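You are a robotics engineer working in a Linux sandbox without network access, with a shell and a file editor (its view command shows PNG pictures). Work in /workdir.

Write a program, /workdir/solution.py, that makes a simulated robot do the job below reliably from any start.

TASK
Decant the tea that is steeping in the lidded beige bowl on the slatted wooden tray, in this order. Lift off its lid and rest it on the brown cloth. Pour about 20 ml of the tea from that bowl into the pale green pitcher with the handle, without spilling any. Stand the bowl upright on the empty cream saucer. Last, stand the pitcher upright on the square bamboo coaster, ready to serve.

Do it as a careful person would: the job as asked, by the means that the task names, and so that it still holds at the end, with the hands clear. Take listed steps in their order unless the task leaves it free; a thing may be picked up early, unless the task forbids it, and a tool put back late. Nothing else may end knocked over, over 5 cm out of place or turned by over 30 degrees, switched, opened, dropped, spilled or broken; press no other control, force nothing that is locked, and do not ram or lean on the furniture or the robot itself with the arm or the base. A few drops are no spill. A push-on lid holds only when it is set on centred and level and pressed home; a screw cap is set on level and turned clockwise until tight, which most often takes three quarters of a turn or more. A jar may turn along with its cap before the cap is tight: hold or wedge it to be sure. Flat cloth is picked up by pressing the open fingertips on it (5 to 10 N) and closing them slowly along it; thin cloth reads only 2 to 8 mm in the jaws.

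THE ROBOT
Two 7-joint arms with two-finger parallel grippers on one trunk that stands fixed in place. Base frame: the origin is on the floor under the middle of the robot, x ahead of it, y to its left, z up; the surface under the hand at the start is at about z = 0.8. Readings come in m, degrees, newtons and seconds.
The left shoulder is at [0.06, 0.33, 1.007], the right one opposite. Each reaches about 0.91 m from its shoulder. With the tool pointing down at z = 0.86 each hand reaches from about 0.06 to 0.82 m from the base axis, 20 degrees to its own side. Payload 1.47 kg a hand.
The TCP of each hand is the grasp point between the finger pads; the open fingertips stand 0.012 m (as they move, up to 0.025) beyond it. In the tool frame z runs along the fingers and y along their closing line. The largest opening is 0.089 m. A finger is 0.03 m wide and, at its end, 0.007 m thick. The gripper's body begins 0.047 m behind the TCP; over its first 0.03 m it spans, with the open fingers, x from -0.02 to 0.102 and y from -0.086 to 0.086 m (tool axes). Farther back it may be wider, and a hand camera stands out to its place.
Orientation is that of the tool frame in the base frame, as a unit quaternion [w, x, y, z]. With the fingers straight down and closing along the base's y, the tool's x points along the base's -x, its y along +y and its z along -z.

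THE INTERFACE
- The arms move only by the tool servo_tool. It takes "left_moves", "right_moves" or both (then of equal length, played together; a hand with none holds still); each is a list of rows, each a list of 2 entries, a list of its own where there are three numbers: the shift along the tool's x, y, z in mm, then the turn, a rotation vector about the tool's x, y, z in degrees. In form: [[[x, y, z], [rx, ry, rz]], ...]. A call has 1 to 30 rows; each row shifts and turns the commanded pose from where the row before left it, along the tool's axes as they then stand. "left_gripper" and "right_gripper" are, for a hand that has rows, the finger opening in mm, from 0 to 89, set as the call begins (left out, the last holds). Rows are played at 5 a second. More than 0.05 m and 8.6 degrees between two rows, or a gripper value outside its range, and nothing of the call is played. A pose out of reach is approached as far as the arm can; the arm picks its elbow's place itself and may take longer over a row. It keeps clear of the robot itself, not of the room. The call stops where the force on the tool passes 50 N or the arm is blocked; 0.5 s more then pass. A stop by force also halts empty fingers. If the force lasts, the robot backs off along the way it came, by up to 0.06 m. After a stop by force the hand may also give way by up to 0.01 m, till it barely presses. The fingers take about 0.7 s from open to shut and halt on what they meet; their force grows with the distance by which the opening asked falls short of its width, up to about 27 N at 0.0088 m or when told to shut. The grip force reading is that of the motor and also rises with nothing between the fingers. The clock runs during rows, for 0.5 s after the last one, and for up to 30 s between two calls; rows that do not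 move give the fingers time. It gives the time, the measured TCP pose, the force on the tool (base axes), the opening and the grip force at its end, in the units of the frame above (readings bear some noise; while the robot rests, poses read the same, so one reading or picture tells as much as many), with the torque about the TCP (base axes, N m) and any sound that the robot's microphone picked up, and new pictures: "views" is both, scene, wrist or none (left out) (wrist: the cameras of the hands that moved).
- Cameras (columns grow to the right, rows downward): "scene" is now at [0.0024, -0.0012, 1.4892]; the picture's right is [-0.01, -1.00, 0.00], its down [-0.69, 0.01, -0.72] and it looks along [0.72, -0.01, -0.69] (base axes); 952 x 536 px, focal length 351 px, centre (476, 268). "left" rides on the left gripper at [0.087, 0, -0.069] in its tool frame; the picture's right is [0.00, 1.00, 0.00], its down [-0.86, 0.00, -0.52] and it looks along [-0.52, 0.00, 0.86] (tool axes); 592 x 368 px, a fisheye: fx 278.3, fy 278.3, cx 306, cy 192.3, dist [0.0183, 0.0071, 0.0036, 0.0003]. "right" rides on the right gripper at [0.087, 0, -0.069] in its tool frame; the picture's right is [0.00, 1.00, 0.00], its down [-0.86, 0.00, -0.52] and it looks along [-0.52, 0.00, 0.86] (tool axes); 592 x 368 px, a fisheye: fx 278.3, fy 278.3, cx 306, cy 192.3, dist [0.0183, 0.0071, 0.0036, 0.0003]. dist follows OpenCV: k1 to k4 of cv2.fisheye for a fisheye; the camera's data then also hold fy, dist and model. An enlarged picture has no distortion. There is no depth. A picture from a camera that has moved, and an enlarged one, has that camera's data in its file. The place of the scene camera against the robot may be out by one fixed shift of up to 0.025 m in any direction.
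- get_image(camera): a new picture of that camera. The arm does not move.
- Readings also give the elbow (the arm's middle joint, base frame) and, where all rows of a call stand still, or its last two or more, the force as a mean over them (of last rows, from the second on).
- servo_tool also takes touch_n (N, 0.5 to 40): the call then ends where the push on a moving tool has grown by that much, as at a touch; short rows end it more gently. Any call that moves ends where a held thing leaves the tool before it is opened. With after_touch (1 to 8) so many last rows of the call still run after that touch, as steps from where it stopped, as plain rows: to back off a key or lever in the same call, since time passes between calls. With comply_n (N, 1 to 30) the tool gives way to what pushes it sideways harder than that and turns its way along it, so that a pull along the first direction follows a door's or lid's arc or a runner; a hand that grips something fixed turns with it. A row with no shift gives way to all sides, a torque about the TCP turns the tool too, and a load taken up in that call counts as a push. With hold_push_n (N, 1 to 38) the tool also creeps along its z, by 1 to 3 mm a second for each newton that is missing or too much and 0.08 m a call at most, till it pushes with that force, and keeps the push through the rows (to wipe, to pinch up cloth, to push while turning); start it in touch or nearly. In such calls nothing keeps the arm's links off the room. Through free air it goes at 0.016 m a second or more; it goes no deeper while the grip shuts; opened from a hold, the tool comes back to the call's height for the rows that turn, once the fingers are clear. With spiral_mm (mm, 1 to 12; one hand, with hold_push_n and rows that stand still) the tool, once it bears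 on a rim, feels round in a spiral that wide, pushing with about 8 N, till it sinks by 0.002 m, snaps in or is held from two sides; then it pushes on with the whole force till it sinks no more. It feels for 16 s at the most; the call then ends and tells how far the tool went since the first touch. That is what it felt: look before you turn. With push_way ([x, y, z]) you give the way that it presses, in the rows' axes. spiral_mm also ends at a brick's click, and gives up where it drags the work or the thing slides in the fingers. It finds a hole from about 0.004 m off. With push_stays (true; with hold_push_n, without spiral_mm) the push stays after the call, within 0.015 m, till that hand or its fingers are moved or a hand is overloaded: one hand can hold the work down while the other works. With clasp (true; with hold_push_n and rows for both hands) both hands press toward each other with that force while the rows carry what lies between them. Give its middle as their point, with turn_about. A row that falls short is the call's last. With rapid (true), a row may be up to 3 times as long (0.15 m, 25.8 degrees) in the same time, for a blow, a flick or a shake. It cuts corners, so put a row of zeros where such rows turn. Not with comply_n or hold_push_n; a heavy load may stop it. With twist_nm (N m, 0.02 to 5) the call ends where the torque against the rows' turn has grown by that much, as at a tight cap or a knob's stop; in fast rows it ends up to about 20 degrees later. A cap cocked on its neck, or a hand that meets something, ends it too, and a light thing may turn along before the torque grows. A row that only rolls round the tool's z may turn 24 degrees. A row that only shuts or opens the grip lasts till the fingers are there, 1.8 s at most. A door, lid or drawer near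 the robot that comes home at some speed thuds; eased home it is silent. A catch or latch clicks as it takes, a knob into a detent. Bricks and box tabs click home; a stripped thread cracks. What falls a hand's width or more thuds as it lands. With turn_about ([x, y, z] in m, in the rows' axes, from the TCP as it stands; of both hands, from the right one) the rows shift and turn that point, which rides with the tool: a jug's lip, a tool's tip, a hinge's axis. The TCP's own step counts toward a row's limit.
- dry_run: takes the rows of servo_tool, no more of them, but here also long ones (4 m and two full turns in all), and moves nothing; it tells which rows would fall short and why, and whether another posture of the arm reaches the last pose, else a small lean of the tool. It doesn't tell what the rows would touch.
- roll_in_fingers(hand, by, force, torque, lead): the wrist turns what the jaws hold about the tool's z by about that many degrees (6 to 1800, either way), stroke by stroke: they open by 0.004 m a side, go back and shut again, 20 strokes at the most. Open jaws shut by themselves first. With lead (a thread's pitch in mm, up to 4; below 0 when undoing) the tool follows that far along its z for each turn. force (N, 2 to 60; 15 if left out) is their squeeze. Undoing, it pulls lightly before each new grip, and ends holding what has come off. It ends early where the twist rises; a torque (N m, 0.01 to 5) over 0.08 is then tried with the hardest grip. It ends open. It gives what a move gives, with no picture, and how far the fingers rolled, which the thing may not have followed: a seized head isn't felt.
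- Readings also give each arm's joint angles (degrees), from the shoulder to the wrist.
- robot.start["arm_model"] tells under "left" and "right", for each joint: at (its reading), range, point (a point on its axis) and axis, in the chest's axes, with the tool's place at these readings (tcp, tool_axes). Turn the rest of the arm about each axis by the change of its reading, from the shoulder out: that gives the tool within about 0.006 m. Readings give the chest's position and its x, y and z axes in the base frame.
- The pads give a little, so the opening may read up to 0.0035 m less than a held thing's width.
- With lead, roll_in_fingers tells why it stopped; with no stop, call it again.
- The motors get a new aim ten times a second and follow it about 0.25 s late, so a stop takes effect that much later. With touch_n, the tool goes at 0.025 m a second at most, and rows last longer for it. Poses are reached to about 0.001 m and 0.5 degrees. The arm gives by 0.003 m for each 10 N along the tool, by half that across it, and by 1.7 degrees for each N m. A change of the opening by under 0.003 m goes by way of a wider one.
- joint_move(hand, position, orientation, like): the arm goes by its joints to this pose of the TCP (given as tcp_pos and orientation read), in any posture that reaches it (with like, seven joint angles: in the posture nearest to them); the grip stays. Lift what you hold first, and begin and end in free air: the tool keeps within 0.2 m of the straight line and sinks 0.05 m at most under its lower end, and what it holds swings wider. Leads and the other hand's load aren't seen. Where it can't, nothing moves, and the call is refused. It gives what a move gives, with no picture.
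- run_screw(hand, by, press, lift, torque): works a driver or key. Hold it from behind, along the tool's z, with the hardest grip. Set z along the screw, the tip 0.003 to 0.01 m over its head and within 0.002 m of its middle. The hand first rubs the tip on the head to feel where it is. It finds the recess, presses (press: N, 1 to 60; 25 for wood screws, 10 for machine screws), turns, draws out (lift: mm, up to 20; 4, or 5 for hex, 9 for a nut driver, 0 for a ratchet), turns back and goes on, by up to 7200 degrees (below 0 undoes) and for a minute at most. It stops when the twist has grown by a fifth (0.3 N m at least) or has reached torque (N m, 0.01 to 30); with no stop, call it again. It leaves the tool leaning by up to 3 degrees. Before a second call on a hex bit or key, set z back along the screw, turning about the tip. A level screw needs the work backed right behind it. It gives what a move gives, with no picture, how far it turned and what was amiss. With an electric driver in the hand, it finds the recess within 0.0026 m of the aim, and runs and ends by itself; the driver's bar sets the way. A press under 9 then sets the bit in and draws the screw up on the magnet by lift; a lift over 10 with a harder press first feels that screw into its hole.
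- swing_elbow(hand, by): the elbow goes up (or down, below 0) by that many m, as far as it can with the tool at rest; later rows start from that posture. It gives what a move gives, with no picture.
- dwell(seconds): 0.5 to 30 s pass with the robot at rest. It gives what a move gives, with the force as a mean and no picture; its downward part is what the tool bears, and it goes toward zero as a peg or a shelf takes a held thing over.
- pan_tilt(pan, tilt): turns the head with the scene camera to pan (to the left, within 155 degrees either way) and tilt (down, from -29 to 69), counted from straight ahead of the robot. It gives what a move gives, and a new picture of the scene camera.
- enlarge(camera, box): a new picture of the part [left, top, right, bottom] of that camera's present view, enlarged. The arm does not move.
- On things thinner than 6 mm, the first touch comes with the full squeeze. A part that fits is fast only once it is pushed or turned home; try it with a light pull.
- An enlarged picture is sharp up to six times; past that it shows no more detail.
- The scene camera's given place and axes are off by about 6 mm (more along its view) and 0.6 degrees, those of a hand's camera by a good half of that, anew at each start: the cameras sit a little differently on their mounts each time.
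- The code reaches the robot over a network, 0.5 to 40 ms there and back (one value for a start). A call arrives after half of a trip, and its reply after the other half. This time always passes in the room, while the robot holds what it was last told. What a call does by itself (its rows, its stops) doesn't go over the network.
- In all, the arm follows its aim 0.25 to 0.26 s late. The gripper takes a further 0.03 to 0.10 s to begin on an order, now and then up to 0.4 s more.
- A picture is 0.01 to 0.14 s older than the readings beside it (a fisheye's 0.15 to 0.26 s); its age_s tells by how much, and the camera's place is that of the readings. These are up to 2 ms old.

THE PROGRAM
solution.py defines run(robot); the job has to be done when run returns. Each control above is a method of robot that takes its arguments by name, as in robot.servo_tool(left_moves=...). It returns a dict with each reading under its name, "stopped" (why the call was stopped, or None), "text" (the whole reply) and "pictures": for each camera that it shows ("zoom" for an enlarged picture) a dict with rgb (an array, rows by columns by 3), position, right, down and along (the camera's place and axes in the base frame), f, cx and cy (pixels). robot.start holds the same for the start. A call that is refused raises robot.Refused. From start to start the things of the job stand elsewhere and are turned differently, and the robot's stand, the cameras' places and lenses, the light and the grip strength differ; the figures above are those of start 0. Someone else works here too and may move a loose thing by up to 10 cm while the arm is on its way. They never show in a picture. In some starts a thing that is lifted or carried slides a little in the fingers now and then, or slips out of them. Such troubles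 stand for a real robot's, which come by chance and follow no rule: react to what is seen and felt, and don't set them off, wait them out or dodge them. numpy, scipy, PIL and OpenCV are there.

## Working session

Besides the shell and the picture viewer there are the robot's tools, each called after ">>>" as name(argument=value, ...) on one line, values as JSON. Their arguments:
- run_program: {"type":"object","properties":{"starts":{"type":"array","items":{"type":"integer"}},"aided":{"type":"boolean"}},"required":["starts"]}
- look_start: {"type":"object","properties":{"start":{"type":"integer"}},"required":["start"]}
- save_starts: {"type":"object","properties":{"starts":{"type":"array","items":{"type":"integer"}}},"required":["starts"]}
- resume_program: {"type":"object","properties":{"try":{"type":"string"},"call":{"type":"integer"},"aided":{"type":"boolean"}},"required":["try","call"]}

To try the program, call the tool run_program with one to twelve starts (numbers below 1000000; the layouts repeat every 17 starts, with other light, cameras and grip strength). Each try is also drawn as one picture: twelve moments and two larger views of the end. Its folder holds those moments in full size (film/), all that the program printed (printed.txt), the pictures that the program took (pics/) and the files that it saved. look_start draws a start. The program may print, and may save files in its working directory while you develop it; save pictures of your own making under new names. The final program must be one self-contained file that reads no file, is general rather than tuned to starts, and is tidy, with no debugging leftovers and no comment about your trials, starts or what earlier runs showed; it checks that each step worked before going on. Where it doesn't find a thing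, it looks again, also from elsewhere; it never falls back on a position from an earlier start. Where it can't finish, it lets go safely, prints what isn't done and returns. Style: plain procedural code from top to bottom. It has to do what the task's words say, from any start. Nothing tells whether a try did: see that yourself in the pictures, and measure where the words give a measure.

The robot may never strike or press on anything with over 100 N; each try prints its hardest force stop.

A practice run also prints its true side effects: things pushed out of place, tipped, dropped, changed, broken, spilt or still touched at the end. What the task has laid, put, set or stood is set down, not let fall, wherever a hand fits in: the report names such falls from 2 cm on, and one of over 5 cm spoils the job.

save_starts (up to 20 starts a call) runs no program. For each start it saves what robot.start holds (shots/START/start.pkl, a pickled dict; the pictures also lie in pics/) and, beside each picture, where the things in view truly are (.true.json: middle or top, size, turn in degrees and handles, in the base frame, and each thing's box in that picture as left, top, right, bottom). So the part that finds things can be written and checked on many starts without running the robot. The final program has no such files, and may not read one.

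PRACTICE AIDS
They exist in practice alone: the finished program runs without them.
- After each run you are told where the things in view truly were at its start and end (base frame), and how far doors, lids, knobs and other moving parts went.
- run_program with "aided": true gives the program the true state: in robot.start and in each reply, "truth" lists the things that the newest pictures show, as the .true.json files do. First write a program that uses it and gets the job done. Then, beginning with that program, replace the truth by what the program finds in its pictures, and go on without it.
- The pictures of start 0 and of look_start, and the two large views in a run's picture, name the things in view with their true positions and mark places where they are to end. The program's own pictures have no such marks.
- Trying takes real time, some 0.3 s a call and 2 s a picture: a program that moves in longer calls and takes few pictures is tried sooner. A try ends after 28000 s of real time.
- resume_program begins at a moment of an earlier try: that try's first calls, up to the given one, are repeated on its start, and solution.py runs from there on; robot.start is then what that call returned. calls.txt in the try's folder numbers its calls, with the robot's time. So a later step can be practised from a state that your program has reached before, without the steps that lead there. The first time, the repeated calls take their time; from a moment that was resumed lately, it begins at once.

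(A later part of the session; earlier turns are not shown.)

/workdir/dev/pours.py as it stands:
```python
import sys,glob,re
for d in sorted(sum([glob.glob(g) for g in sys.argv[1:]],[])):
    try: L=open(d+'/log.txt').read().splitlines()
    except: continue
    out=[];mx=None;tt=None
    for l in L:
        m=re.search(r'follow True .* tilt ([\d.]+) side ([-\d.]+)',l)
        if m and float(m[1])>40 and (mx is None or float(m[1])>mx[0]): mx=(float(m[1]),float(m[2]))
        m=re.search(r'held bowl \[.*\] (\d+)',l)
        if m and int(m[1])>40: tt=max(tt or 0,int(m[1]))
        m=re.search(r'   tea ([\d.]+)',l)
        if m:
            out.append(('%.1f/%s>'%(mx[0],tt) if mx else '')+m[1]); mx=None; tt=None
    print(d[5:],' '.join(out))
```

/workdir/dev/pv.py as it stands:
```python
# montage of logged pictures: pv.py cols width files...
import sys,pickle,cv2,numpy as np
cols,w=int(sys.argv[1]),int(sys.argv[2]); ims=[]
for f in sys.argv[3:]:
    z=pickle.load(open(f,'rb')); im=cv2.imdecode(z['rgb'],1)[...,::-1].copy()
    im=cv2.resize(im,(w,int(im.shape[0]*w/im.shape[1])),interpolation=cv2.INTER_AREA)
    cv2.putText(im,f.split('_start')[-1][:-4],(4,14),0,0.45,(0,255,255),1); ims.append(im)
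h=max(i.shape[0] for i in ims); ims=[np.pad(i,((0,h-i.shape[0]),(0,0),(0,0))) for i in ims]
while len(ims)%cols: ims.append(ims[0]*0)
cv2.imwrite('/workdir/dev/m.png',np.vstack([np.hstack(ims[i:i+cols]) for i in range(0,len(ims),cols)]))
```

```bash
cd /workdir; cat src/d_arm.py
```

```text
# ---------------------------------------------------------------- moving

def pose(job, hand):
    w, x, y, z = job["now"][hand + "_orientation"]
    return np.array(job["now"][hand + "_tcp_pos"]), Rotation.from_quat([x, y, z, w]).as_matrix()


def turn_between(axes, other):
    return Rotation.from_matrix(axes.T @ other).as_rotvec(degrees=True)


def miss(job, hand, place, axes):
    """How far the hand is from a pose, in units of what counts as having reached it."""
    reached, reached_axes = pose(job, hand)
    return max(np.linalg.norm(reached - place) / 0.006, np.linalg.norm(turn_between(reached_axes, axes)) / 2.5)


def servo(job, hand, rows, **options):
    """Play the rows and make sure that a load is still held firmly. Returns why they were stopped, or None."""
    job["now"] = job["robot"].servo_tool(**{hand + "_moves": rows}, **options)
    stopped = job["now"]["stopped"]
    if job["load"][hand]:
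        check_load(job, hand)
    return stopped


def play(job, hand, poses, **options):
    """Lead the hand through these poses. True if the touch asked for ended the way."""
    rows, (place, axes) = [], pose(job, hand)
    for next_place, next_axes in poses:
        rows.append([(axes.T @ (next_place - place) * 1000).tolist(), turn_between(axes, next_axes).tolist()])
        place, axes = next_place, next_axes
    for first in range(0, len(rows), 30):
        stopped = servo(job, hand, rows[first:first + 30], **options)
        if stopped and "left the tool" in stopped:  # but it has been caught again: go on from here
            nearest = np.argmin([miss(job, hand, *aim) for aim in poses])
            return play(job, hand, poses[nearest:], **options)
        if stopped and "touch_n" in options:
            return True
        if stopped:
            raise RuntimeError(stopped)
    if miss(job, hand, place, axes) > 1:
        raise RuntimeError(f"the {hand} hand fell short of its aim")
    return False


def move(job, hand, place, axes, speed=0.13, spin=30, **options):
    """Straight, eased move that ends at rest."""
    start, start_axes = pose(job, hand)
    turn = turn_between(start_axes, axes)
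    count = int(np.ceil(5 * max(np.linalg.norm(place - start) / speed, np.linalg.norm(turn) / spin, 0.2)))
    shares = np.cumsum([1 / 3, 2 / 3] + [1] * (count - 1) + [2 / 3, 1 / 3, 0]) / (count + 1)
    return play(job, hand, [(start + k * (place - start),
                             start_axes @ Rotation.from_rotvec(k * turn, degrees=True).as_matrix())
                            for k in shares], **options)


def shift(job, hand, by, **options):
    place, axes = pose(job, hand)
    return move(job, hand, place + by, axes, **options)


def rest(job, hand, rows):
    play(job, hand, [pose(job, hand)] * rows)


def travel(job, hand, place, axes):
    """Take the empty hand by its joints to a pose in free air, with the elbow up."""
    x, y, z, w = Rotation.from_matrix(axes).as_quat().tolist()
    job["now"] = job["robot"].joint_move(hand=hand, position=place.tolist(), orientation=[w, x, y, z],
                                         like=[INWARD[hand] * float(bearing(hand, place)), 0, 0, 110, 0, 40, 0])
    if job["now"]["stopped"]:
        raise RuntimeError(job["now"]["stopped"])


def rise(job, hand):
    """Lift the empty hand clear of everything on the counter."""
    short = 1.03 - pose(job, hand)[0][2]
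    if short > 0.01:
        shift(job, hand, short * UP)


def park(job, hand):
    rise(job, hand)
    travel(job, hand, np.array([0.47, 1.15 * SHOULDER[hand][1], 1.22]), tool_axes(0, 45))


def handier(left_place, right_reach, right_place, left_reach):
    """The right hand, unless the left place is beyond it and the right place is within the left's reach."""
    beyond = apart(left_place, SHOULDER["right"]) > right_reach
    return "left" if beyond and apart(right_place, SHOULDER["left"]) < left_reach else "right"


# ---------------------------------------------------------------- holding

def opening(job, hand):
    return job["now"][hand + "_width"] * 1000


def set_fingers(job, hand, width, lift=0.0):
    place, axes = pose(job, hand)
    play(job, hand, [(place + lift * UP, axes)] * 3, **{hand + "_gripper": float(width)})


def lose_load(job, hand):
    """Note that the load is gone, and expect it under the hand."""
    load, job["load"][hand] = job["load"][hand], None
    place, axes = pose(job, hand)
    foot = place + axes @ load["foot"]
    on_tray = cv2.pointPolygonTest(job["tray"], foot[:2].tolist(), False) > 0
    job["place"][load["name"]] = at_height(foot, (TRAY if on_tray else COUNTER) + THINGS[load["name"]].height)
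    raise RuntimeError(f"the {load['name']} is not in the fingers")


def check_load(job, hand):
    """Tell from the opening of the fingers whether their load has slid or is gone, and adapt the squeeze."""
    load = job["load"][hand]
    name, width, asked = load["name"], opening(job, hand), load["asked"]
    if width < GRIPS[name].least:
        lose_load(job, hand)
    if name == "pitcher" and width < PITCHER_NECK_MM:
        load["foot"][2] = PITCHER_NECK_HOLD
    if name == "bowl" and width > asked + 3.5:
        asked = min(width, BOWL_SUNK_MM)
    elif width < asked + GRIPS[name].squeeze - 1.5:
        asked = width - GRIPS[name].squeeze
    if asked != load["asked"]:
        load["asked"] = asked
        servo(job, hand, [[[0, 0, 0], [0, 0, 0]]] * 2, **{hand + "_gripper": asked})


def take(job, hand, name, foot, place, heading, pitch):
    """Feel the way in to the given tool pose and shut the fingers on the thing that stands at foot."""
    grip = GRIPS[name]
    if move(job, hand, place, tool_axes(heading, pitch), speed=0.02, touch_n=3, **{hand + "_gripper": grip.before}):
        if np.linalg.norm(pose(job, hand)[0] - place) > 0.005:
            raise RuntimeError(f"the fingers met something on their way to the {name}")
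        set_fingers(job, hand, grip.before, 0.003)
    set_fingers(job, hand, grip.shutting)
    if abs(opening(job, hand) - grip.holding) > 5:
        raise RuntimeError(f"the fingers have no good hold of the {name}")
    place, axes = pose(job, hand)
    job["load"][hand] = {"name": name, "foot": axes.T @ (foot - place), "up": axes.T @ UP, "pitch": pitch,
                         "home": (foot, heading), "asked": grip.shutting}
    check_load(job, hand)


def cradle(foot, heading):
    """Place and pitch of the hand that has the standing bowl low between its fingers, just clear of the tray."""
    return foot + 0.0228 * UP - 0.013 * way(heading), 27


def lower_bowl(job, foot, heading):
    """Bring the bowl down at foot as far as the fingers clear a saucer, then ease them till it stands."""
    load, axes = job["load"]["right"], tool_axes(heading, 24)
    move(job, "right", *carrying(load, at_height(foot, CARRY), heading))
    move(job, "right", foot + 0.025 * UP - axes @ load["foot"], axes, speed=0.05, spin=20)
    watch_bowl(job)
    place = at_height(foot - axes @ (load["foot"] + 0.03 * load["up"]), foot[2] + 0.027)
    move(job, "right", at_height(place, pose(job, "right")[0][2] - 0.008), axes, speed=0.02)
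    for _ in range(3):
        touched = move(job, "right", place, axes, speed=0.007, touch_n=2)
        job["load"]["right"] = None
        set_fingers(job, "right", min(opening(job, "right") + 3.5, 85))
        if not touched or pose(job, "right")[0][2] < place[2] + 0.002:
            return


def set_down(job, hand, foot, heading):
    """Lower the load till it stands at foot, let go and draw the fingers back."""
    load = job["load"][hand]
    if load["name"] == "bowl":
        lower_bowl(job, foot, heading)
    else:
        move(job, hand, *carrying(load, foot + 0.025 * UP, heading), speed=0.06)
        if not move(job, hand, *carrying(load, foot - 0.012 * UP, heading), speed=0.007, touch_n=1.5):
            raise RuntimeError(f"the {load['name']} found nothing to stand on")
    job["load"][hand] = None
    job["place"][load["name"]] = foot + THINGS[load["name"]].height * UP
    set_fingers(job, hand, min(opening(job, hand) + 3.5, 89), 0.001)
    draw_back(job, hand, GRIPS[load["name"]].after)


def draw_back(job, hand, width):
    set_fingers(job, hand, width, 0.001)
    shift(job, hand, -0.07 * pose(job, hand)[1][:, 2], speed=0.05)


def let_go(job):
    """Stand what is held back where it was taken from, and take both hands out of the way."""
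    for hand, load in job["load"].items():
        place, axes = pose(job, hand)
        if load:
            forward = axes @ tool_axes(0, load["pitch"])[0]
            foot, heading = load["home"]
            height = OVER_COASTER if load["name"] == "pitcher" else CARRY
            move(job, hand, *carrying(load, at_height(place + axes @ load["foot"], height),
                                      np.degrees(np.arctan2(forward[1], forward[0]))), speed=0.05)
            move(job, hand, *carrying(load, at_height(foot, height), heading))
            set_down(job, hand, foot, heading)
        elif place[2] < 1.0:
            draw_back(job, hand, 89)
        park(job, hand)


# ---------------------------------------------------------------- looking

def picture(job, camera, box=None):
    """A new picture, with the camera's mounting error taken out and the hand and its load masked."""
    if box:
        raw = job["robot"].enlarge(camera=camera, box=box)["pictures"]["zoom"]
    else:
        raw = job["robot"].get_image(camera=camera)["pictures"][camera]
    place, axes = (None, np.eye(3)) if camera == "scene" else pose(job, camera)
    pic = remount(prepare(raw, axes), job["mount"][camera])
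    if camera not in job["grey"]:
        job["grey"][camera] = counter_grey(pic)
    pic["tone"] -= job["grey"][camera]
    pic["tone"] -= exposure(pic)
    if camera == "scene":
        return pic
    load = job["load"][camera]
    if load:
        if load["name"] == "bowl":
            pic["bowl in view"] = follow_bowl(pic, load, place, axes)
        if load["name"] == "pitcher":  # its handle and spout
            pic["hidden"] |= cv2.dilate(has_colour(pic["tone"], "green").astype(np.uint8), np.ones((7, 7)))
        hide_round(pic, load["name"], place + axes @ load["foot"], axes @ load["up"])
    half = job["now"][camera + "_width"] / 2
    finger = np.array([[x, half + y, z] for x in (-0.017, 0.017)
                       for y, z in ((0, 0.022), (0.012, 0.022), (0, -0.047), (0.04, -0.047))])
    for side in (-1, 1):
        hide(pic, place + finger * [1, side, 1] @ axes.T)
    return pic


def follow_bowl(pic, load, place, axes):
    """Update how the bowl hangs in the fingers from its rim; False if the rim can't be made out."""
    rim = place + axes @ (load["foot"] + BOWL_HEIGHT * load["up"])
    for guess in (0, 0, 0), (0.008, 0, 0), (0, 0, 0.008), (-0.008, 0, 0), (0, 0, -0.008):
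        middle, axis, share = fit_free_rim(pic, "bowl", rim + axes @ guess, axes @ load["up"])
        if share > 0.6:
            load["up"], load["foot"] = axes.T @ axis, axes.T @ (middle - BOWL_HEIGHT * axis - place)
            lean = np.degrees(np.arcsin(-load["up"][2]))
            load["pitch"] = np.clip(0.55 * lean, 0, 15)  # bowl nearly level, and no slope down to the fingertips
            return True
    return False


def watch_bowl(job, box=None):
    """A picture that shows the bowl in the fingers."""
    for _ in range(3):
        pic = picture(job, "right", box)
        if pic["bowl in view"]:
            return pic
        rest(job, "right", 3)
    lose_load(job, "right")


def locate(job, pic, name, near, reach):
    """Find a thing in a picture; the lid is not to be mistaken for the other things of its colour."""
    shun = [job["place"][other] for other in ("bowl", "coaster") if name == "lid"]
    return find(pic, name, near, reach, job["tray"], shun)


def search(job, names):
    """Find things with the head's camera, turning it this way and that until all are seen."""
    missing = list(names)
    for pan, tilt in (0, 52), (-25, 50), (25, 50), (0, 38):
        if not np.allclose(job["now"]["head pan, tilt"], (pan, tilt), atol=1):
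            job["now"] = job["robot"].pan_tilt(pan=pan, tilt=tilt)
        pic = picture(job, "scene")
        if job["tray"] is None:
            job["tray"] = tray_outline(pic)
        for name in missing.copy() if job["tray"] is not None else ():
            first_height = (TRAY if name in ("bowl", "saucer") else COUNTER) + THINGS[name].height
            height = job["place"][name][2] if name in job["place"] else first_height
            found = locate(job, pic, name, np.array([0.5, 0.0, height]), 0.7)
            if found is not None:
                job["place"][name] = found
                missing.remove(name)
        if not missing:
            return
    raise RuntimeError("can't see the " + " or the ".join(missing))


def sight(job, hand, name, view, tolerance=0.015):
    """Take up the pose view(place of the thing) and look, until it is seen where it was expected."""
    for _ in range(6):
        expected = job["place"][name]
        move(job, hand, *view(expected))
        pic = picture(job, hand)
        found = locate(job, pic, name, expected, 0.13)
        if found is None:
            search(job, [name])
            continue
        job["place"][name] = found
        if apart(found, expected) < tolerance:
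            return pic
    raise RuntimeError(f"can't get a steady view of the {name}")


def go_over(job, hand, name):
    """Bring the empty hand over a thing and look straight down on it."""
    def view(place):
        return view_pose(place, bearing(hand, place), 58, 0.25)
    rise(job, hand)
    travel(job, hand, *view(job["place"][name]))
    return sight(job, hand, name, view)


def calibrate(job, hand):
    """Work out how the hand's camera sits on its mount from four views of the bowl's rim."""
    pic = go_over(job, hand, "bowl")
    views = [(pic, fit_level_rim(pic, "bowl", job["place"]["bowl"], np.eye(3)))]
    for turn, pitch in (50, 30), (10, 65), (-35, 45):
        pic = sight(job, hand, "bowl",
                    lambda rim: view_pose(rim, bearing(hand, rim) + INWARD[hand] * turn, pitch, 0.21))
        views.append((pic, fit_level_rim(pic, "bowl", job["place"]["bowl"], np.eye(3))))

    def direction_and_range(pic, point):
        return np.append(project(pic, point) / 0.5, np.linalg.norm(point - pic["position"]) / 0.001)

    def residuals(x):
        """Misses of the views, and the mounting error itself, each in units of its usual size."""
        misses = [direction_and_range(remount(pic, x[:6]), job["place"]["bowl"] + [*x[6:], 0])
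                  - direction_and_range(pic, seen) for pic, seen in views]
        return np.concatenate(misses + [x[:3] / 0.004, x[3:6] / 0.007])

    fit = least_squares(residuals, np.zeros(8), x_scale=0.001)
    if abs(fit.fun).max() > 6:
        raise RuntimeError("the views of the bowl disagree")
    job["mount"][hand], job["place"]["bowl"] = fit.x[:6], job["place"]["bowl"] + [*fit.x[6:], 0]


def check_stands(job, pic, name, base, tolerance):
    """Make sure that the thing just seen is on its base, and that the base doesn't show somewhere else."""
    hide_round(pic, name, job["place"][name] - THINGS[name].height * UP, UP)
    found = locate(job, pic, base, job["place"][base], 0.13)
    if found is not None:
        job["place"][base] = found
    if apart(job["place"][name], job["place"][base]) > tolerance:
        raise RuntimeError(f"the {name} is not in the middle of the {base}")
```

```bash
cd /workdir; cat src/e_steps.py
```

```text
# ---------------------------------------------------------------- the steps

def look_round(job):
    """Find everything, and bring the head's camera into line with the right hand's."""
    for hand in SHOULDER:
        park(job, hand)
        picture(job, hand)
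    search(job, ["bowl", "cloth", "pitcher", "coaster"])
    seen_by_head = job["place"]["bowl"]
    calibrate(job, "right")
    error = job["place"]["bowl"] - seen_by_head
    if np.linalg.norm(error) < 0.06:
        job["mount"]["scene"][:3] += error
        job["tray"] += error[:2].astype(np.float32)
        for name in "cloth", "pitcher", "coaster":
            job["place"][name] = job["place"][name] + error


def lift_lid(job, hand):
    """Take the lid by its knob: off the bowl, or from where it has got to."""
    on_bowl = apart(job["place"].get("lid", job["place"]["bowl"]), job["place"]["bowl"]) < 0.03
    name, over_foot = ("bowl", LID_SEAT) if on_bowl else ("lid", THINGS["lid"].height)
    if pose(job, hand)[0][2] > 1.15:
        go_over(job, hand, name)
    sight(job, hand, name, lambda rim: (rim + (0.0975 - over_foot) * UP, tool_axes(bearing(hand, rim), 50)))
    foot = job["place"][name] - over_foot * UP
    heading = bearing(hand, foot)
    take(job, hand, "lid", foot, foot + 0.0405 * UP - 0.004 * way(heading), heading, 50)
    shift(job, hand, (CARRY - foot[2]) * UP, speed=0.05)


def rest_lid(job):
    hand = handier(job["place"]["cloth"], 0.81, job["place"]["bowl"], 0.80)
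    if hand == "left":
        park(job, "right")
    if not job["mount"][hand].any():
        calibrate(job, hand)
    lift_lid(job, hand)

    def facing(cloth):
        """A near cloth is met from the side, so that the wrist never stands straight."""
        return bearing(hand, cloth) + INWARD[hand] * np.interp(apart(cloth, SHOULDER[hand]), (0.6, 0.72), (35, 0))

    sight(job, hand, "cloth", lambda cloth: carrying(
        job["load"][hand], at_height(cloth - 0.09 * way(facing(cloth)), CARRY), facing(cloth)), 0.03)
    cloth = job["place"]["cloth"]
    heading = facing(cloth)
    spot = cloth - np.clip(apart(cloth, SHOULDER[hand]) - 0.82, 0, 0.04) * way(heading)
    set_down(job, hand, spot, heading)

    pic = sight(job, hand, "lid", lambda lid: view_pose(lid, heading, 50, 0.24))
    check_stands(job, pic, "lid", "cloth", 0.05)
    if hand == "left":
        park(job, hand)


def free_heading(job, pic):
    """Heading from which the open fingers best clear the cups and the saucer beside the bowl."""
    foot = job["place"]["bowl"] - BOWL_HEIGHT * UP
    neighbours = []
    for name in "cup", "cup", "saucer":
        found = find(pic, name, at_height(foot, TRAY + THINGS[name].height), 0.16, job["tray"],
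                     [place for place, _ in neighbours])
        if found is not None:
            neighbours.append((found, THINGS[name].size + 0.001))
            job["place"][name] = found
    fingers = np.array([[x, y, z] for x in (-0.015, 0, 0.015) for y in (-0.0515, 0.0515)
                        for z in np.linspace(-0.045, 0.012, 20)])
    easiest = bearing("right", foot) + 55

    def merit(heading):
        place, pitch = cradle(foot, heading)
        points = place + fingers @ tool_axes(heading, pitch).T
        gaps = [np.hypot(np.maximum(np.linalg.norm((points - rim)[:, :2], axis=1) - radius, 0),
                         np.maximum(points[:, 2] - rim[2], 0)).min() for rim, radius in neighbours]
        return min(gaps + [0.008]) - 0.00005 * abs(heading - easiest)
    return max(easiest + np.arange(-90, 32, 2), key=merit)


def lift_bowl(job):
    """Shut the fingers loosely round the bowl and lift it, so that it hangs between them."""
    heading = free_heading(job, go_over(job, "right", "bowl"))

    def before(rim, up=0.0):
        place, pitch = cradle(rim - BOWL_HEIGHT * UP, heading)
        axes = tool_axes(heading, pitch)
        return place - 0.075 * axes[:, 2] + up * UP, axes
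    rim = job["place"]["bowl"]
    move(job, "right", *before(rim, 0.06))
    sight(job, "right", "bowl", before)
    if apart(job["place"]["bowl"], rim) > 0.008:
        raise RuntimeError("the bowl has been moved")
    foot = job["place"]["bowl"] - BOWL_HEIGHT * UP
    place, pitch = cradle(foot, heading)
    take(job, "right", "bowl", foot, place, heading, pitch)
    move(job, "right", place + 0.045 * UP, tool_axes(heading, pitch / 2), speed=0.03)
    watch_bowl(job)
    move(job, "right", *carrying(job["load"]["right"], at_height(foot, CARRY), heading), speed=0.05)


def measure_tea(job):
    """Hold the bowl level, let the tea come to rest and tell how much it is."""
    load = job["load"]["right"]
    for _ in range(3):
        place, axes = pose(job, "right")
        levelling = Rotation.align_vectors([UP], [axes @ load["up"]])[0].as_matrix()
        move(job, "right", place + 0.005 * UP, levelling @ axes, spin=10)
        rest(job, "right", 4)
        pic = watch_bowl(job, [156, 110, 456, 368])
        place, axes = pose(job, "right")
        up = axes @ load["up"]
        volume = tea_volume(pic, place + axes @ load["foot"] + BOWL_HEIGHT * up, up)
        if volume is not None and up[2] > np.cos(np.radians(4)):
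            return volume
    raise RuntimeError("can't make out the level of the tea")


def pouring_pose(job, rim, tilt, back=0.0, aside=0.006):
    """Tool pose with the bowl tipped to the right by tilt, and its lip over the pitcher's rim or off to a side."""
    load = job["load"]["right"]
    heading = bearing("right", rim) + np.interp(apart(rim, SHOULDER["right"]), (0.25, 0.45, 0.7), (85, 68, 55))
    downhill = tool_axes(heading, load["pitch"], roll_for(load, 48)).T @ -UP
    outward = downhill - (downhill @ load["up"]) * load["up"]
    lip = load["foot"] + BOWL_HEIGHT * load["up"] + BOWL_RADIUS * outward / np.linalg.norm(outward)
    place = rim - back * way(heading) + aside * way(heading + 90) + np.interp(tilt, (0, 38), (0.12, 0.042)) * UP
    axes = tool_axes(heading, load["pitch"], roll_for(load, tilt))
    return place - axes @ lip, axes


def tip_bowl(job, steepest):
    """Tip the bowl over the pitcher in stages, watching how it hangs; returns the tilt that it reached."""
    rim = job["place"]["pitcher"]
    for tilt in 38, steepest - 7, steepest - 3, steepest:
        move(job, "right", *pouring_pose(job, rim, tilt), spin=5)
        if tilt == steepest:
            rest(job, "right", 12)
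        watch_bowl(job)
    reached = np.degrees(np.arccos(pose(job, "right")[1][2] @ job["load"]["right"]["up"]))
    move(job, "right", *pouring_pose(job, rim, 32), spin=15)
    rest(job, "right", 3)
    return reached


def pour_tea(job):
    def level_beside():
        move(job, "right", *pouring_pose(job, job["place"]["pitcher"], 0, 0.04, 0.04), spin=20)
        return measure_tea(job)

    lift_bowl(job)
    left = level_beside()
    keep = job.setdefault("tea at first", left) - WANTED_ML
    job.setdefault("tilt", POUR_TILT - (keep - POUR_LEFT_ML) / POUR_ML_PER_DEGREE)
    for _ in range(4):
        if left < keep + 2.2:
            break
        sight(job, "right", "pitcher", lambda rim: pouring_pose(job, rim, 26, 0.04, 0.04))
        sight(job, "right", "pitcher", lambda rim: pouring_pose(job, rim, 32), 0.005)
        reached = tip_bowl(job, job["tilt"])
        left = level_beside()
        job["tilt"] = reached + min((left - keep) / POUR_ML_PER_DEGREE, 8)
    print(f"Poured {job['tea at first'] - left:.0f} ml.")
    if abs(left - keep) > 5:
        raise RuntimeError(f"that is not about {WANTED_ML:.0f} ml")


def stand_bowl(job):
    if not job["load"]["right"]:
        lift_bowl(job)
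    if "saucer" not in job["place"]:
        search(job, ["saucer"])

    def beside(saucer, tilt=30):
        """The rolled hand's camera sees past the bowl."""
        heading = bearing("right", saucer) + 50
        foot = at_height(saucer - 0.07 * way(heading) + 0.12 * way(heading + 90), CARRY + 0.015)
        return carrying(job["load"]["right"], foot, heading, tilt)
    move(job, "right", *beside(job["place"]["saucer"], 0))
    sight(job, "right", "saucer", beside)
    saucer = job["place"]["saucer"]
    heading = bearing("right", saucer) + 50
    set_down(job, "right", at_height(saucer, TRAY + WELL), heading)

    pic = sight(job, "right", "bowl", lambda rim: view_pose(rim, heading, 20, 0.16))
    if fit_free_rim(pic, "bowl", job["place"]["bowl"], UP)[1][2] < np.cos(np.radians(8)):
        raise RuntimeError("the bowl does not stand upright")
    check_stands(job, pic, "bowl", "saucer", 0.008)


def stand_pitcher(job):
    hand = handier(job["place"]["pitcher"], 0.65, job["place"]["coaster"], 0.70)
    if hand == "left":
        park(job, "right")
    handle = handle_heading(go_over(job, hand, "pitcher"), job["place"]["pitcher"])
    if handle is None:
        raise RuntimeError("can't see the pitcher's handle")
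    rim = job["place"]["pitcher"]
    offset = np.clip((handle - bearing(hand, rim) + 90) % 180 - 90, -65, 65)
    heading = bearing(hand, rim) + offset
    axes = tool_axes(heading, 90)
    move(job, hand, rim + 0.08 * UP, axes, **{hand + "_gripper": 89})
    sight(job, hand, "pitcher", lambda seen: (seen + 0.04 * UP, axes))
    if apart(job["place"]["pitcher"], rim) > 0.012:
        raise RuntimeError("the pitcher has been moved")
    rim = job["place"]["pitcher"]
    foot = rim - THINGS["pitcher"].height * UP
    take(job, hand, "pitcher", foot, foot + PITCHER_HOLD * UP, heading, 90)
    load = job["load"][hand]

    def facing(coaster):
        """Sideways where the reach allows, so that the handle points past the tray."""
        aside = np.interp(apart(coaster, SHOULDER[hand]), (0.55, 0.68), (85, 0))
        return bearing(hand, coaster) + np.copysign(aside, offset)

    coaster = job["place"]["coaster"]
    if apart(foot, coaster) > 0.13:
        move(job, hand, *carrying(load, at_height(foot, OVER_COUNTER), heading), speed=0.05)
        foot, heading = coaster + (foot - coaster) * 0.11 / apart(foot, coaster), facing(coaster)
        move(job, hand, *carrying(load, at_height(foot, OVER_COUNTER), heading), speed=0.1)
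    move(job, hand, *carrying(load, at_height(foot, OVER_COASTER), heading), speed=0.05)
    sight(job, hand, "coaster", lambda coaster: carrying(
        load, at_height(coaster - 0.055 * way(facing(coaster)), OVER_COASTER), facing(coaster)))
    coaster = job["place"]["coaster"]
    set_down(job, hand, at_height(coaster, COUNTER + WELL), facing(coaster))

    axes = pose(job, hand)[1]
    pic = sight(job, hand, "pitcher", lambda seen: (seen + 0.09 * UP, axes))
    check_stands(job, pic, "pitcher", "coaster", 0.012)
    park(job, hand)


def attempt(job, action):
    """Carry out an action; False, with the reason printed, if it failed."""
    try:
        action(job)
        return True
    except (RuntimeError, job["robot"].Refused) as trouble:
        print(f"{action.__name__}: {trouble}")
        return False


def run(robot):
    job = {"robot": robot, "now": robot.start, "place": {}, "tray": None, "grey": {},
           "mount": {camera: np.zeros(6) for camera in ("scene", "left", "right")},
           "load": {"right": None, "left": None}}
    steps = [(look_round, "finding the things"), (rest_lid, "lid on the cloth"),
             (pour_tea, "tea in the pitcher"), (stand_bowl, "bowl on the saucer"),
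             (stand_pitcher, "pitcher on the coaster")]
    for index, (step, _) in enumerate(steps):
        for _ in range(6):
            if attempt(job, step):
                break
            attempt(job, let_go) or attempt(job, let_go)
        else:
            print("Not done: " + ", ".join(what for _, what in steps[index:]) + ".")
            return
    print("The tea is decanted and ready to serve.")
```

```bash
cd /workdir; cat dev/wrap.py; cat dev/lg.sh; cat dev/ev.py; python dev/pours.py 'runs/044*'; ls runs | tail -30
```

```text
# ======== development wrapper (logging only)
import pickle, builtins, traceback, time
_D = {"T": {}, "n": 0, "clock": 0, "q": None, "job": None, "pic": None}
_TN = {'bowl':'gaiwan bowl','saucer':'gaiwan saucer','pitcher':'tea pitcher','coaster':'bamboo coaster','cloth':'tea cloth','lid':'gaiwan lid'}
def _log(*a, show=False):
    with open('log.txt', 'a') as f: builtins.print('%.1f' % _D["clock"], *a, file=f)
    if show: builtins.print('%.0f' % _D["clock"], *a)
def print(*a): _log(*a, show=True)
def _r(x, k=1000, d=1): return (np.round(np.asarray(x, float) * k, d) + 0).tolist()
def _true(n):
    t = _D["T"].get(_TN.get(n))
    if t is None: return None
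    c = np.array(t['centre'])
    return c - 0.0135 * way(t['yaw']) if n == 'pitcher' else c
class _Proxy:
    def __init__(s, robot): s.r = robot; s.start = robot.start; s.Refused = robot.Refused; s.note(robot.start)
    def note(s, r):
        job = _D["job"]; held = {l["name"]: h for h, l in job["load"].items() if l} if job else {}
        for t in r.get('truth', []):
            n = {v: k for k, v in _TN.items()}.get(t['name'])
            if not n:
                o = _D.setdefault('O', {}).setdefault(t['name'], [])
                if all(np.linalg.norm(np.subtract(c, t['centre'])) > 0.005 for c in o):
                    if len(o) > (t['name'] in ('tea cup',)): _log('OTHER', t['name'], o[-1], t['centre'])
                    o.append(t['centre'])
                continue
            o = _D["T"].get(t['name']); _D["T"][t['name']] = t
            if n in held:
                p, R = pose({'now': r if 'right_tcp_pos' in r else job['now']}, held[n]); q = R.T @ (t['centre'] - p)
                _log('     held', n, _r(q, d=0), t['tilt'], t['yaw'])
                if _D["q"] and _D["q"][0] == n and np.linalg.norm(q - _D["q"][1]) > 0.0027: _log('SLID', n, _r(_D["q"][1], d=0), _r(q, d=0), t['tilt'], show=True)
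                _D["q"] = (n, q); _D["held " + n] = True
            elif _D.pop("held " + n, None): _D["q"] = None; _log('     now at', n, t['centre'], t['tilt'])
            elif o and np.linalg.norm(np.subtract(o['centre'], t['centre'])) > 0.0035: _log('MOVED', n, o['centre'], t['centre'], t.get('tilt'), show=True)
    def __getattr__(s, name):
        def call(**k):
            r = getattr(s.r, name)(**k); _D["clock"] = r.get('clock', _D["clock"])
            where = '/'.join(f.name for f in traceback.extract_stack()[:-1] if f.name in globals() and f.name not in ('run', '_run', 'attempt', 'play', 'move', 'servo'))
            h = k.get('hand') or ('left' if 'left_moves' in k else 'right')
            if name in ('servo_tool', 'joint_move'):
                _log(where, h[0], _r(r[h + '_tcp_pos']), _r(r[h + '_joint angles'], 1, 0), r[h + '_force'], r[h + '_width'], r[h + '_gripper_force'], [r[x] for x in r if 'sound' in x or 'hear' in x] or '', (r['stopped'] or '')[:150])
                if r['stopped'] and 'as was asked' not in r['stopped']: _log('STOP', where, r['stopped'][:200], show=True)
            s.note(r)
            if name in ('get_image', 'enlarge'):
                _D["n"] += 1; z = dict(r['pictures']['zoom' if name == 'enlarge' else k['camera']]); job = _D["job"]
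                z.update(cam=k['camera'], read={a: b for a, b in job["now"].items() if a not in ('pictures', 'text', 'truth')}, truth=dict(_D["T"]), job=pickle.loads(pickle.dumps({a: b for a, b in job.items() if a not in ('robot', 'now')})))
                z['rgb'] = cv2.imencode('.png', z['rgb'])[1]
                pickle.dump(z, open('%02d_%s.pkl' % (_D["n"], where.split('/')[0]), 'wb')); _log('   picture', _D["n"], where, k['camera'])
            return r
        return call
_attempt, _find, _follow, _tea, _handle, _run, _calibrate = attempt, find, follow_bowl, tea_volume, handle_heading, run, calibrate
def attempt(job, action): _D["job"] = job; _log('=====', action.__name__); return _attempt(job, action)
def find(pic, name, *a):
    p = _find(pic, name, *a); t = _true(name)
    _log('   find', name, None if p is None else _r(p), 'score %.2f' % _D.get('score', 0), 'err', None if p is None or t is None else _r((p - t)[:2])); return p
def follow_bowl(pic, load, place, axes):
    ok = _follow(pic, load, place, axes); up = axes @ load["up"]; t = _true('bowl')
    _log('   follow', ok, _r(load["foot"]), 'tilt %.1f side %.1f fwd %.1f' % (np.degrees(np.arccos(min(1, up[2]))), np.degrees(load["up"][1]), np.degrees(load["up"][2])), 'err', None if t is None else _r(place + axes @ load["foot"] + 0.028 * up - t)); return ok
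def tea_volume(*a): v = _tea(*a); _log('   tea', v); return v
def handle_heading(*a): v = _handle(*a); _log('   handle', v, _D["T"].get('tea pitcher', {}).get('yaw')); return v
def calibrate(job, hand):
    _calibrate(job, hand); t = _true('bowl'); _log('   mount', _r(job["mount"][hand][:3]), _r(job["mount"][hand][3:], 57.3, 2), 'err', None if t is None else _r((job["place"]["bowl"] - t)[:2]))
_measure = measure_tea
def measure_tea(job):
    v = _measure(job)
    if WEIGH:
        w = [job['robot'].dwell(seconds=30)['right_mean force'][2] for _ in range(WEIGH)]
        _log('tea', v, 'weight', w, 'g %.1f' % (-np.mean(w) / 0.00981), show=True)
    return v
WEIGH = 0
def run(robot): _run(_Proxy(robot))
#!/bin/bash
# lg.sh run t0 t1 : compact log
awk -v a=$2 -v b=$3 '$1>=a && $1<=b' /workdir/runs/$1/log.txt | grep -v -E "OTHER|  picture|SLID|STOP" | uniq | sed -E 's/\] \[[-0-9., ]{35,}\] \[[-0-9., ]*\]/]/; s/stopped in row ([0-9]+) \(right hand\): (.{25}).*/stop \1 \2/; s/\.0([],])/\1/g' | awk '{ if ($2=="held") printf " | %s", substr($0, index($0,"[")); else printf "\n%s", $0 }' | cut -c1-170; echo
import glob,re
for d in sorted(glob.glob('runs/0[23]*')):
    try: L=open(d+'/log.txt').read().splitlines()
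    except: continue
    t0=None; w0=None; name=None; out=[]
    for l in L:
        m=re.match(r'([\d.]+) (\S+) [rl] \[.*\] ([\d.]+) ([\d.]+) +(.*)',l)
        if not m: continue
        t,wh,w,f,st=float(m[1]),m[2],float(m[3])*1000,float(m[4]),m[5]
        if 'take/set_fingers' in wh: t0,w0,name=t,w,('lid' if 'lid' in wh else 'pitcher' if 'stand_pitcher' in wh else 'bowl'); continue
        if 'set_fingers' in wh or 'travel' in wh or 'go_over' in wh: t0=None
        if t0 and (w>w0+3.5 or 'left the tool' in st): out.append('%s +%.0fs %.0f>%.0f f%.0f%s'%(name,t-t0,w0,w,f,' L' if 'left the' in st else ''))
        if t0 and w<w0: w0=w
    if out: print(d[5:],' | '.join(out[:6]))
044_start60 35.0 51.4/51>18.25 53.6/53>16.0
044_start61 34.5 50.5/52>14.25
044_start62 
044_start63 34.5 52.3/52>15.0
044_start69 34.75 52.5/54>11.75
032_start63
033_start61
034_start61
035_start55
035_start56
035_start61
035_start62
035_start67
035_start68
035_start69
035_start70
036_start67
037_start67
038_start67
038_start68
039_start43
039_start46
039_start54
039_start55
039_start56
039_start68
040_start43
041_start43
042_start43
043_start43
044_start60
044_start61
044_start62
044_start63
044_start69
```

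```bash
cd /workdir; cat runs/044_start62/printed.txt | head -60; ls runs/044_start62 runs/044_start62/film; dev/lg.sh 044_start62 25 60
```

```text
40 STOP rest_lid/sight stopped in row 11 (right hand): the held thing left the tool; the commanded pose is now the measured one
40 SLID lid [-15.0, 0.0, 27.0] [-54.0, 75.0, 65.0] 0
40 rest_lid: the lid is not in the fingers
59 rest_lid: the fingers met something on their way to the lid
76 rest_lid: the fingers met something on their way to the lid
93 rest_lid: the fingers met something on their way to the lid
110 rest_lid: the fingers met something on their way to the lid
128 rest_lid: the fingers met something on their way to the lid
137 Not done: lid on the cloth, tea in the pitcher, bowl on the saucer, pitcher on the coaster.
runs/044_start62:
01_look_round.pkl
02_look_round.pkl
03_look_round.pkl
04_look_round.pkl
05_look_round.pkl
06_look_round.pkl
07_look_round.pkl
08_look_round.pkl
09_rest_lid.pkl
10_rest_lid.pkl
11_rest_lid.pkl
12_rest_lid.pkl
13_rest_lid.pkl
14_rest_lid.pkl
15_rest_lid.pkl
16_rest_lid.pkl
17_rest_lid.pkl
18_rest_lid.pkl
19_rest_lid.pkl
20_rest_lid.pkl
calls.txt
film
film.png
log.txt
pics
printed.txt
solution.py

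runs/044_start62/film:
00_0s.png
01_8s.png
02_14s.png
03_34s.png
04_46s.png
05_59s.png
06_70s.png
07_81s.png
08_93s.png
09_111s.png
10_125s.png
11_137s.png

26.6 look_round/calibrate/calibrate/sight r [617.3, -153.6, 998.9] 0.0887 0.2  
26.6    find bowl [675, -177.7, 905.5] score 0.98 err [1, -0.7]
26.6    mount [-3.3, 0.3, 3] [0.09, 0.08, 0.07] err [0.3, 0.6]
26.6 ===== rest_lid
29.4 rest_lid/lift_lid/sight r [674.7, -177.4, 995.1] 0.0887 0.1  
29.4    find bowl [674.2, -176.6, 905.5] score 0.96 err [0.2, 0.4]
33.8 rest_lid/lift_lid/take r [668.8, -176.5, 938.7] 0.0415 0.1  
35.3 rest_lid/lift_lid/take/set_fingers r [669, -177, 939.3] 0.0205 26.9  
37.5 rest_lid/lift_lid/shift r [669.6, -177.2, 978.5] 0.0205 27.3   | [-15, 0, 27] 0 -90.0
40.1 rest_lid/sight r [582.2, 15.5, 978.3] 0.0095 0.2  stop 11 the held thing left the t | [-54, 75, 65] 0 -79.0
40.1 rest_lid: the lid is not in the fingers
40.1 ===== let_go
41.3 let_go/draw_back/set_fingers r [584.2, 11.4, 979.4] 0.0889 0.0  
41.3      now at lid [0.623, -0.047, 0.894] 0
44.0 let_go/draw_back/shift r [546.3, -12.8, 1033] 0.0889 0.0  
46.2 let_go/park/travel r [471, -378.4, 1220.1] 0.0889 0.0  
46.9 let_go/park/travel l [469.9, 379.5, 1219.8] 0.0889 0.0  
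46.9 ===== rest_lid
49.3 rest_lid/lift_lid/go_over/travel r [553.3, -6.4, 998.6] 0.0889 0.1  
51.6 rest_lid/lift_lid/go_over/sight r [553.8, -2.8, 997] 0.0889 0.1  
51.6    find lid [620.4, -55.2, 852.5] score 0.67 err [-2.6, -8.2]
53.8 rest_lid/lift_lid/go_over/sight r [585.4, -74.5, 997.2] 0.0889 0.0  
53.8    find lid [606.6, -52.7, 852.5] score 0.60 err [-16.4, -5.7]
55.9 rest_lid/lift_lid/sight r [605.7, -51.9, 947.1] 0.0889 0.0  
55.9    find lid [615.4, -45.9, 852.5] score 0.59 err [-7.6, 1.1]
59.0 rest_lid/lift_lid/take r [609.4, -50, 920.5] 0.0423 0.1  stop 12 the force on the tool cha
59.0 rest_lid: the fingers met something on their way to the lid
59.0 ===== let_go
```

View /workdir/runs/044_start62/film.png

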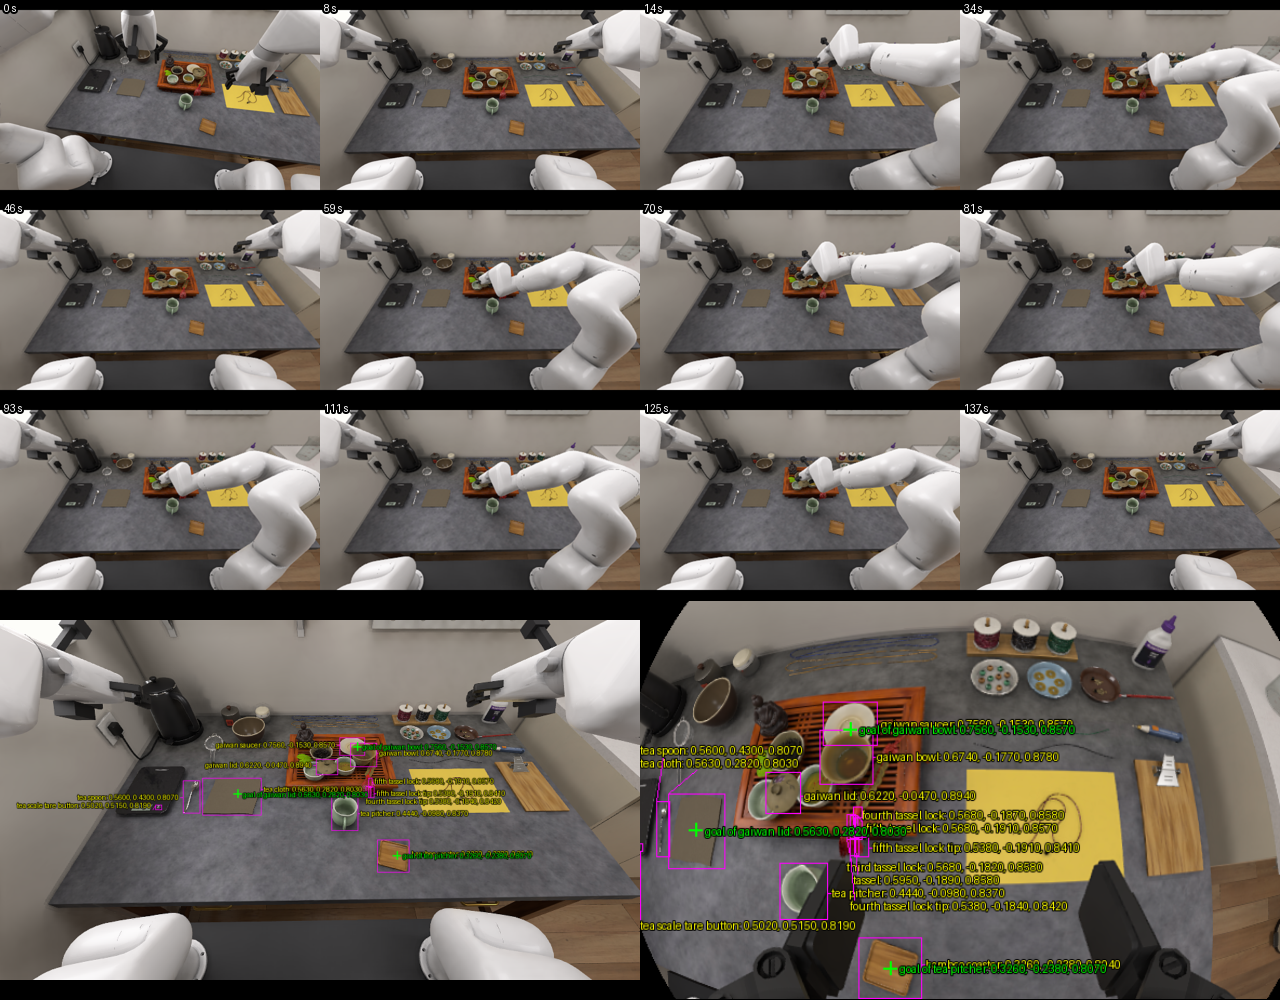

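```bash
cd /workdir; python dev/pv.py 3 592 runs/044_start62/{09,10,11,12,13,14}_rest_lid.pkl; cat dev/lay.py; python dev/lay.py | head -40; sed -i "s#runs/0\[23\]\*#runs/0[2-9]*#" dev/ev.py; python dev/ev.py
```

```text
import sys; sys.path.insert(0,'dev')
from kin import *
for s in range(17):
    T=layout(s); o='%2d'%s
    for n in ['gaiwan bowl','gaiwan saucer','tea cup','tea cloth','tea pitcher','bamboo coaster']:
        t=T.get(n)
        o+=' | %s'%('%.3f %6.3f'%tuple(t['centre'][:2])+(' %4.0f'%t.get('yaw',999) if n in('tea pitcher','bamboo coaster','tea cloth') else '') if t else '-')
    print(o)
print(list(T))
 0 | 0.674 -0.177 | 0.756 -0.153 | 0.610 -0.005 | 0.563  0.282  999 | 0.370 -0.004  112 | 0.407 -0.232   33
 1 | 0.674 -0.177 | 0.768 -0.155 | 0.610 -0.005 | 0.563  0.282  999 | 0.406  0.113   78 | 0.235 -0.218    5
 2 | 0.674 -0.177 | 0.756 -0.153 | - | 0.563  0.282  999 | 0.258  0.004  138 | 0.442 -0.126  131
 3 | 0.674 -0.177 | 0.756 -0.153 | 0.610 -0.005 | 0.563  0.282  999 | 0.404  0.030  -91 | 0.469 -0.311   -2
 4 | 0.674 -0.227 | 0.756 -0.203 | 0.610 -0.055 | 0.563  0.232  999 | 0.291  0.133 -107 | 0.426 -0.178   30
 5 | 0.674 -0.177 | 0.756 -0.153 | 0.610 -0.005 | 0.563  0.282  999 | 0.458 -0.267  177 | 0.273 -0.329 -156
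 6 | 0.674 -0.076 | 0.780 -0.053 | - | 0.563  0.382  999 | 0.267 -0.052 -176 | 0.272 -0.198  -57
 7 | 0.674 -0.177 | 0.756 -0.153 | 0.610 -0.005 | 0.563  0.282  999 | 0.298  0.060  -86 | 0.341 -0.099 -152
 8 | 0.724 -0.227 | 0.806 -0.203 | - | 0.613  0.232  999 | 0.340 -0.031  138 | 0.438 -0.292   92
 9 | 0.724 -0.227 | 0.806 -0.203 | - | 0.613  0.232  999 | 0.423 -0.274   88 | 0.421 -0.574 -131
10 | 0.674 -0.227 | 0.756 -0.203 | - | 0.563  0.232  999 | 0.392  0.028  -98 | 0.472 -0.278   43
11 | 0.674 -0.177 | 0.756 -0.153 | - | 0.563  0.282  999 | 0.444 -0.098  175 | 0.326 -0.238   73
12 | 0.674 -0.227 | 0.756 -0.203 | 0.610 -0.055 | 0.563  0.232  999 | 0.315  0.162  -42 | 0.441 -0.324  161
13 | 0.674 -0.127 | 0.756 -0.103 | 0.610  0.045 | 0.563  0.332  999 | 0.332 -0.075   67 | 0.295 -0.279   92
14 | 0.674 -0.227 | 0.756 -0.203 | - | 0.563  0.232  999 | 0.379 -0.041  -88 | 0.337 -0.251  -55
15 | 0.674 -0.177 | 0.756 -0.153 | 0.635 -0.112 | 0.563  0.282  999 | 0.375  0.056    8 | 0.272 -0.112 -155
16 | 0.674 -0.177 | 0.756 -0.153 | - | 0.563  0.282  999 | 0.356  0.202 -109 | 0.298 -0.080   23
['gaiwan lid', 'tea cloth', 'gaiwan bowl', 'tea pitcher', 'gaiwan saucer', 'bamboo coaster', 'yellow paper sheet', 'burgundy satin cord']
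022_start46 pitcher +2s 74>55 f0 L
022_start54 bowl +44s 63>46 f0 L
022_start55 lid +5s 21>9 f0 L
022_start56 lid +4s 20>10 f0 L
026_start61 pitcher +5s 76>55 f0 L
026_start62 bowl +20s 66>45 f0 L
026_start63 bowl +22s 52>45 f0 L
032_start61 bowl +37s 75>82 f2
032_start62 bowl +34s 68>75 f0 L
035_start62 lid +2s 21>9 f0 L
035_start67 bowl +15s 70>67 f8 L | bowl +58s 72>71 f8 L | bowl +61s 68>59 f0 L
035_start68 bowl +27s 66>60 f0 L
039_start56 lid +2s 20>10 f0 L
044_start62 lid +5s 20>10 f0 L
```

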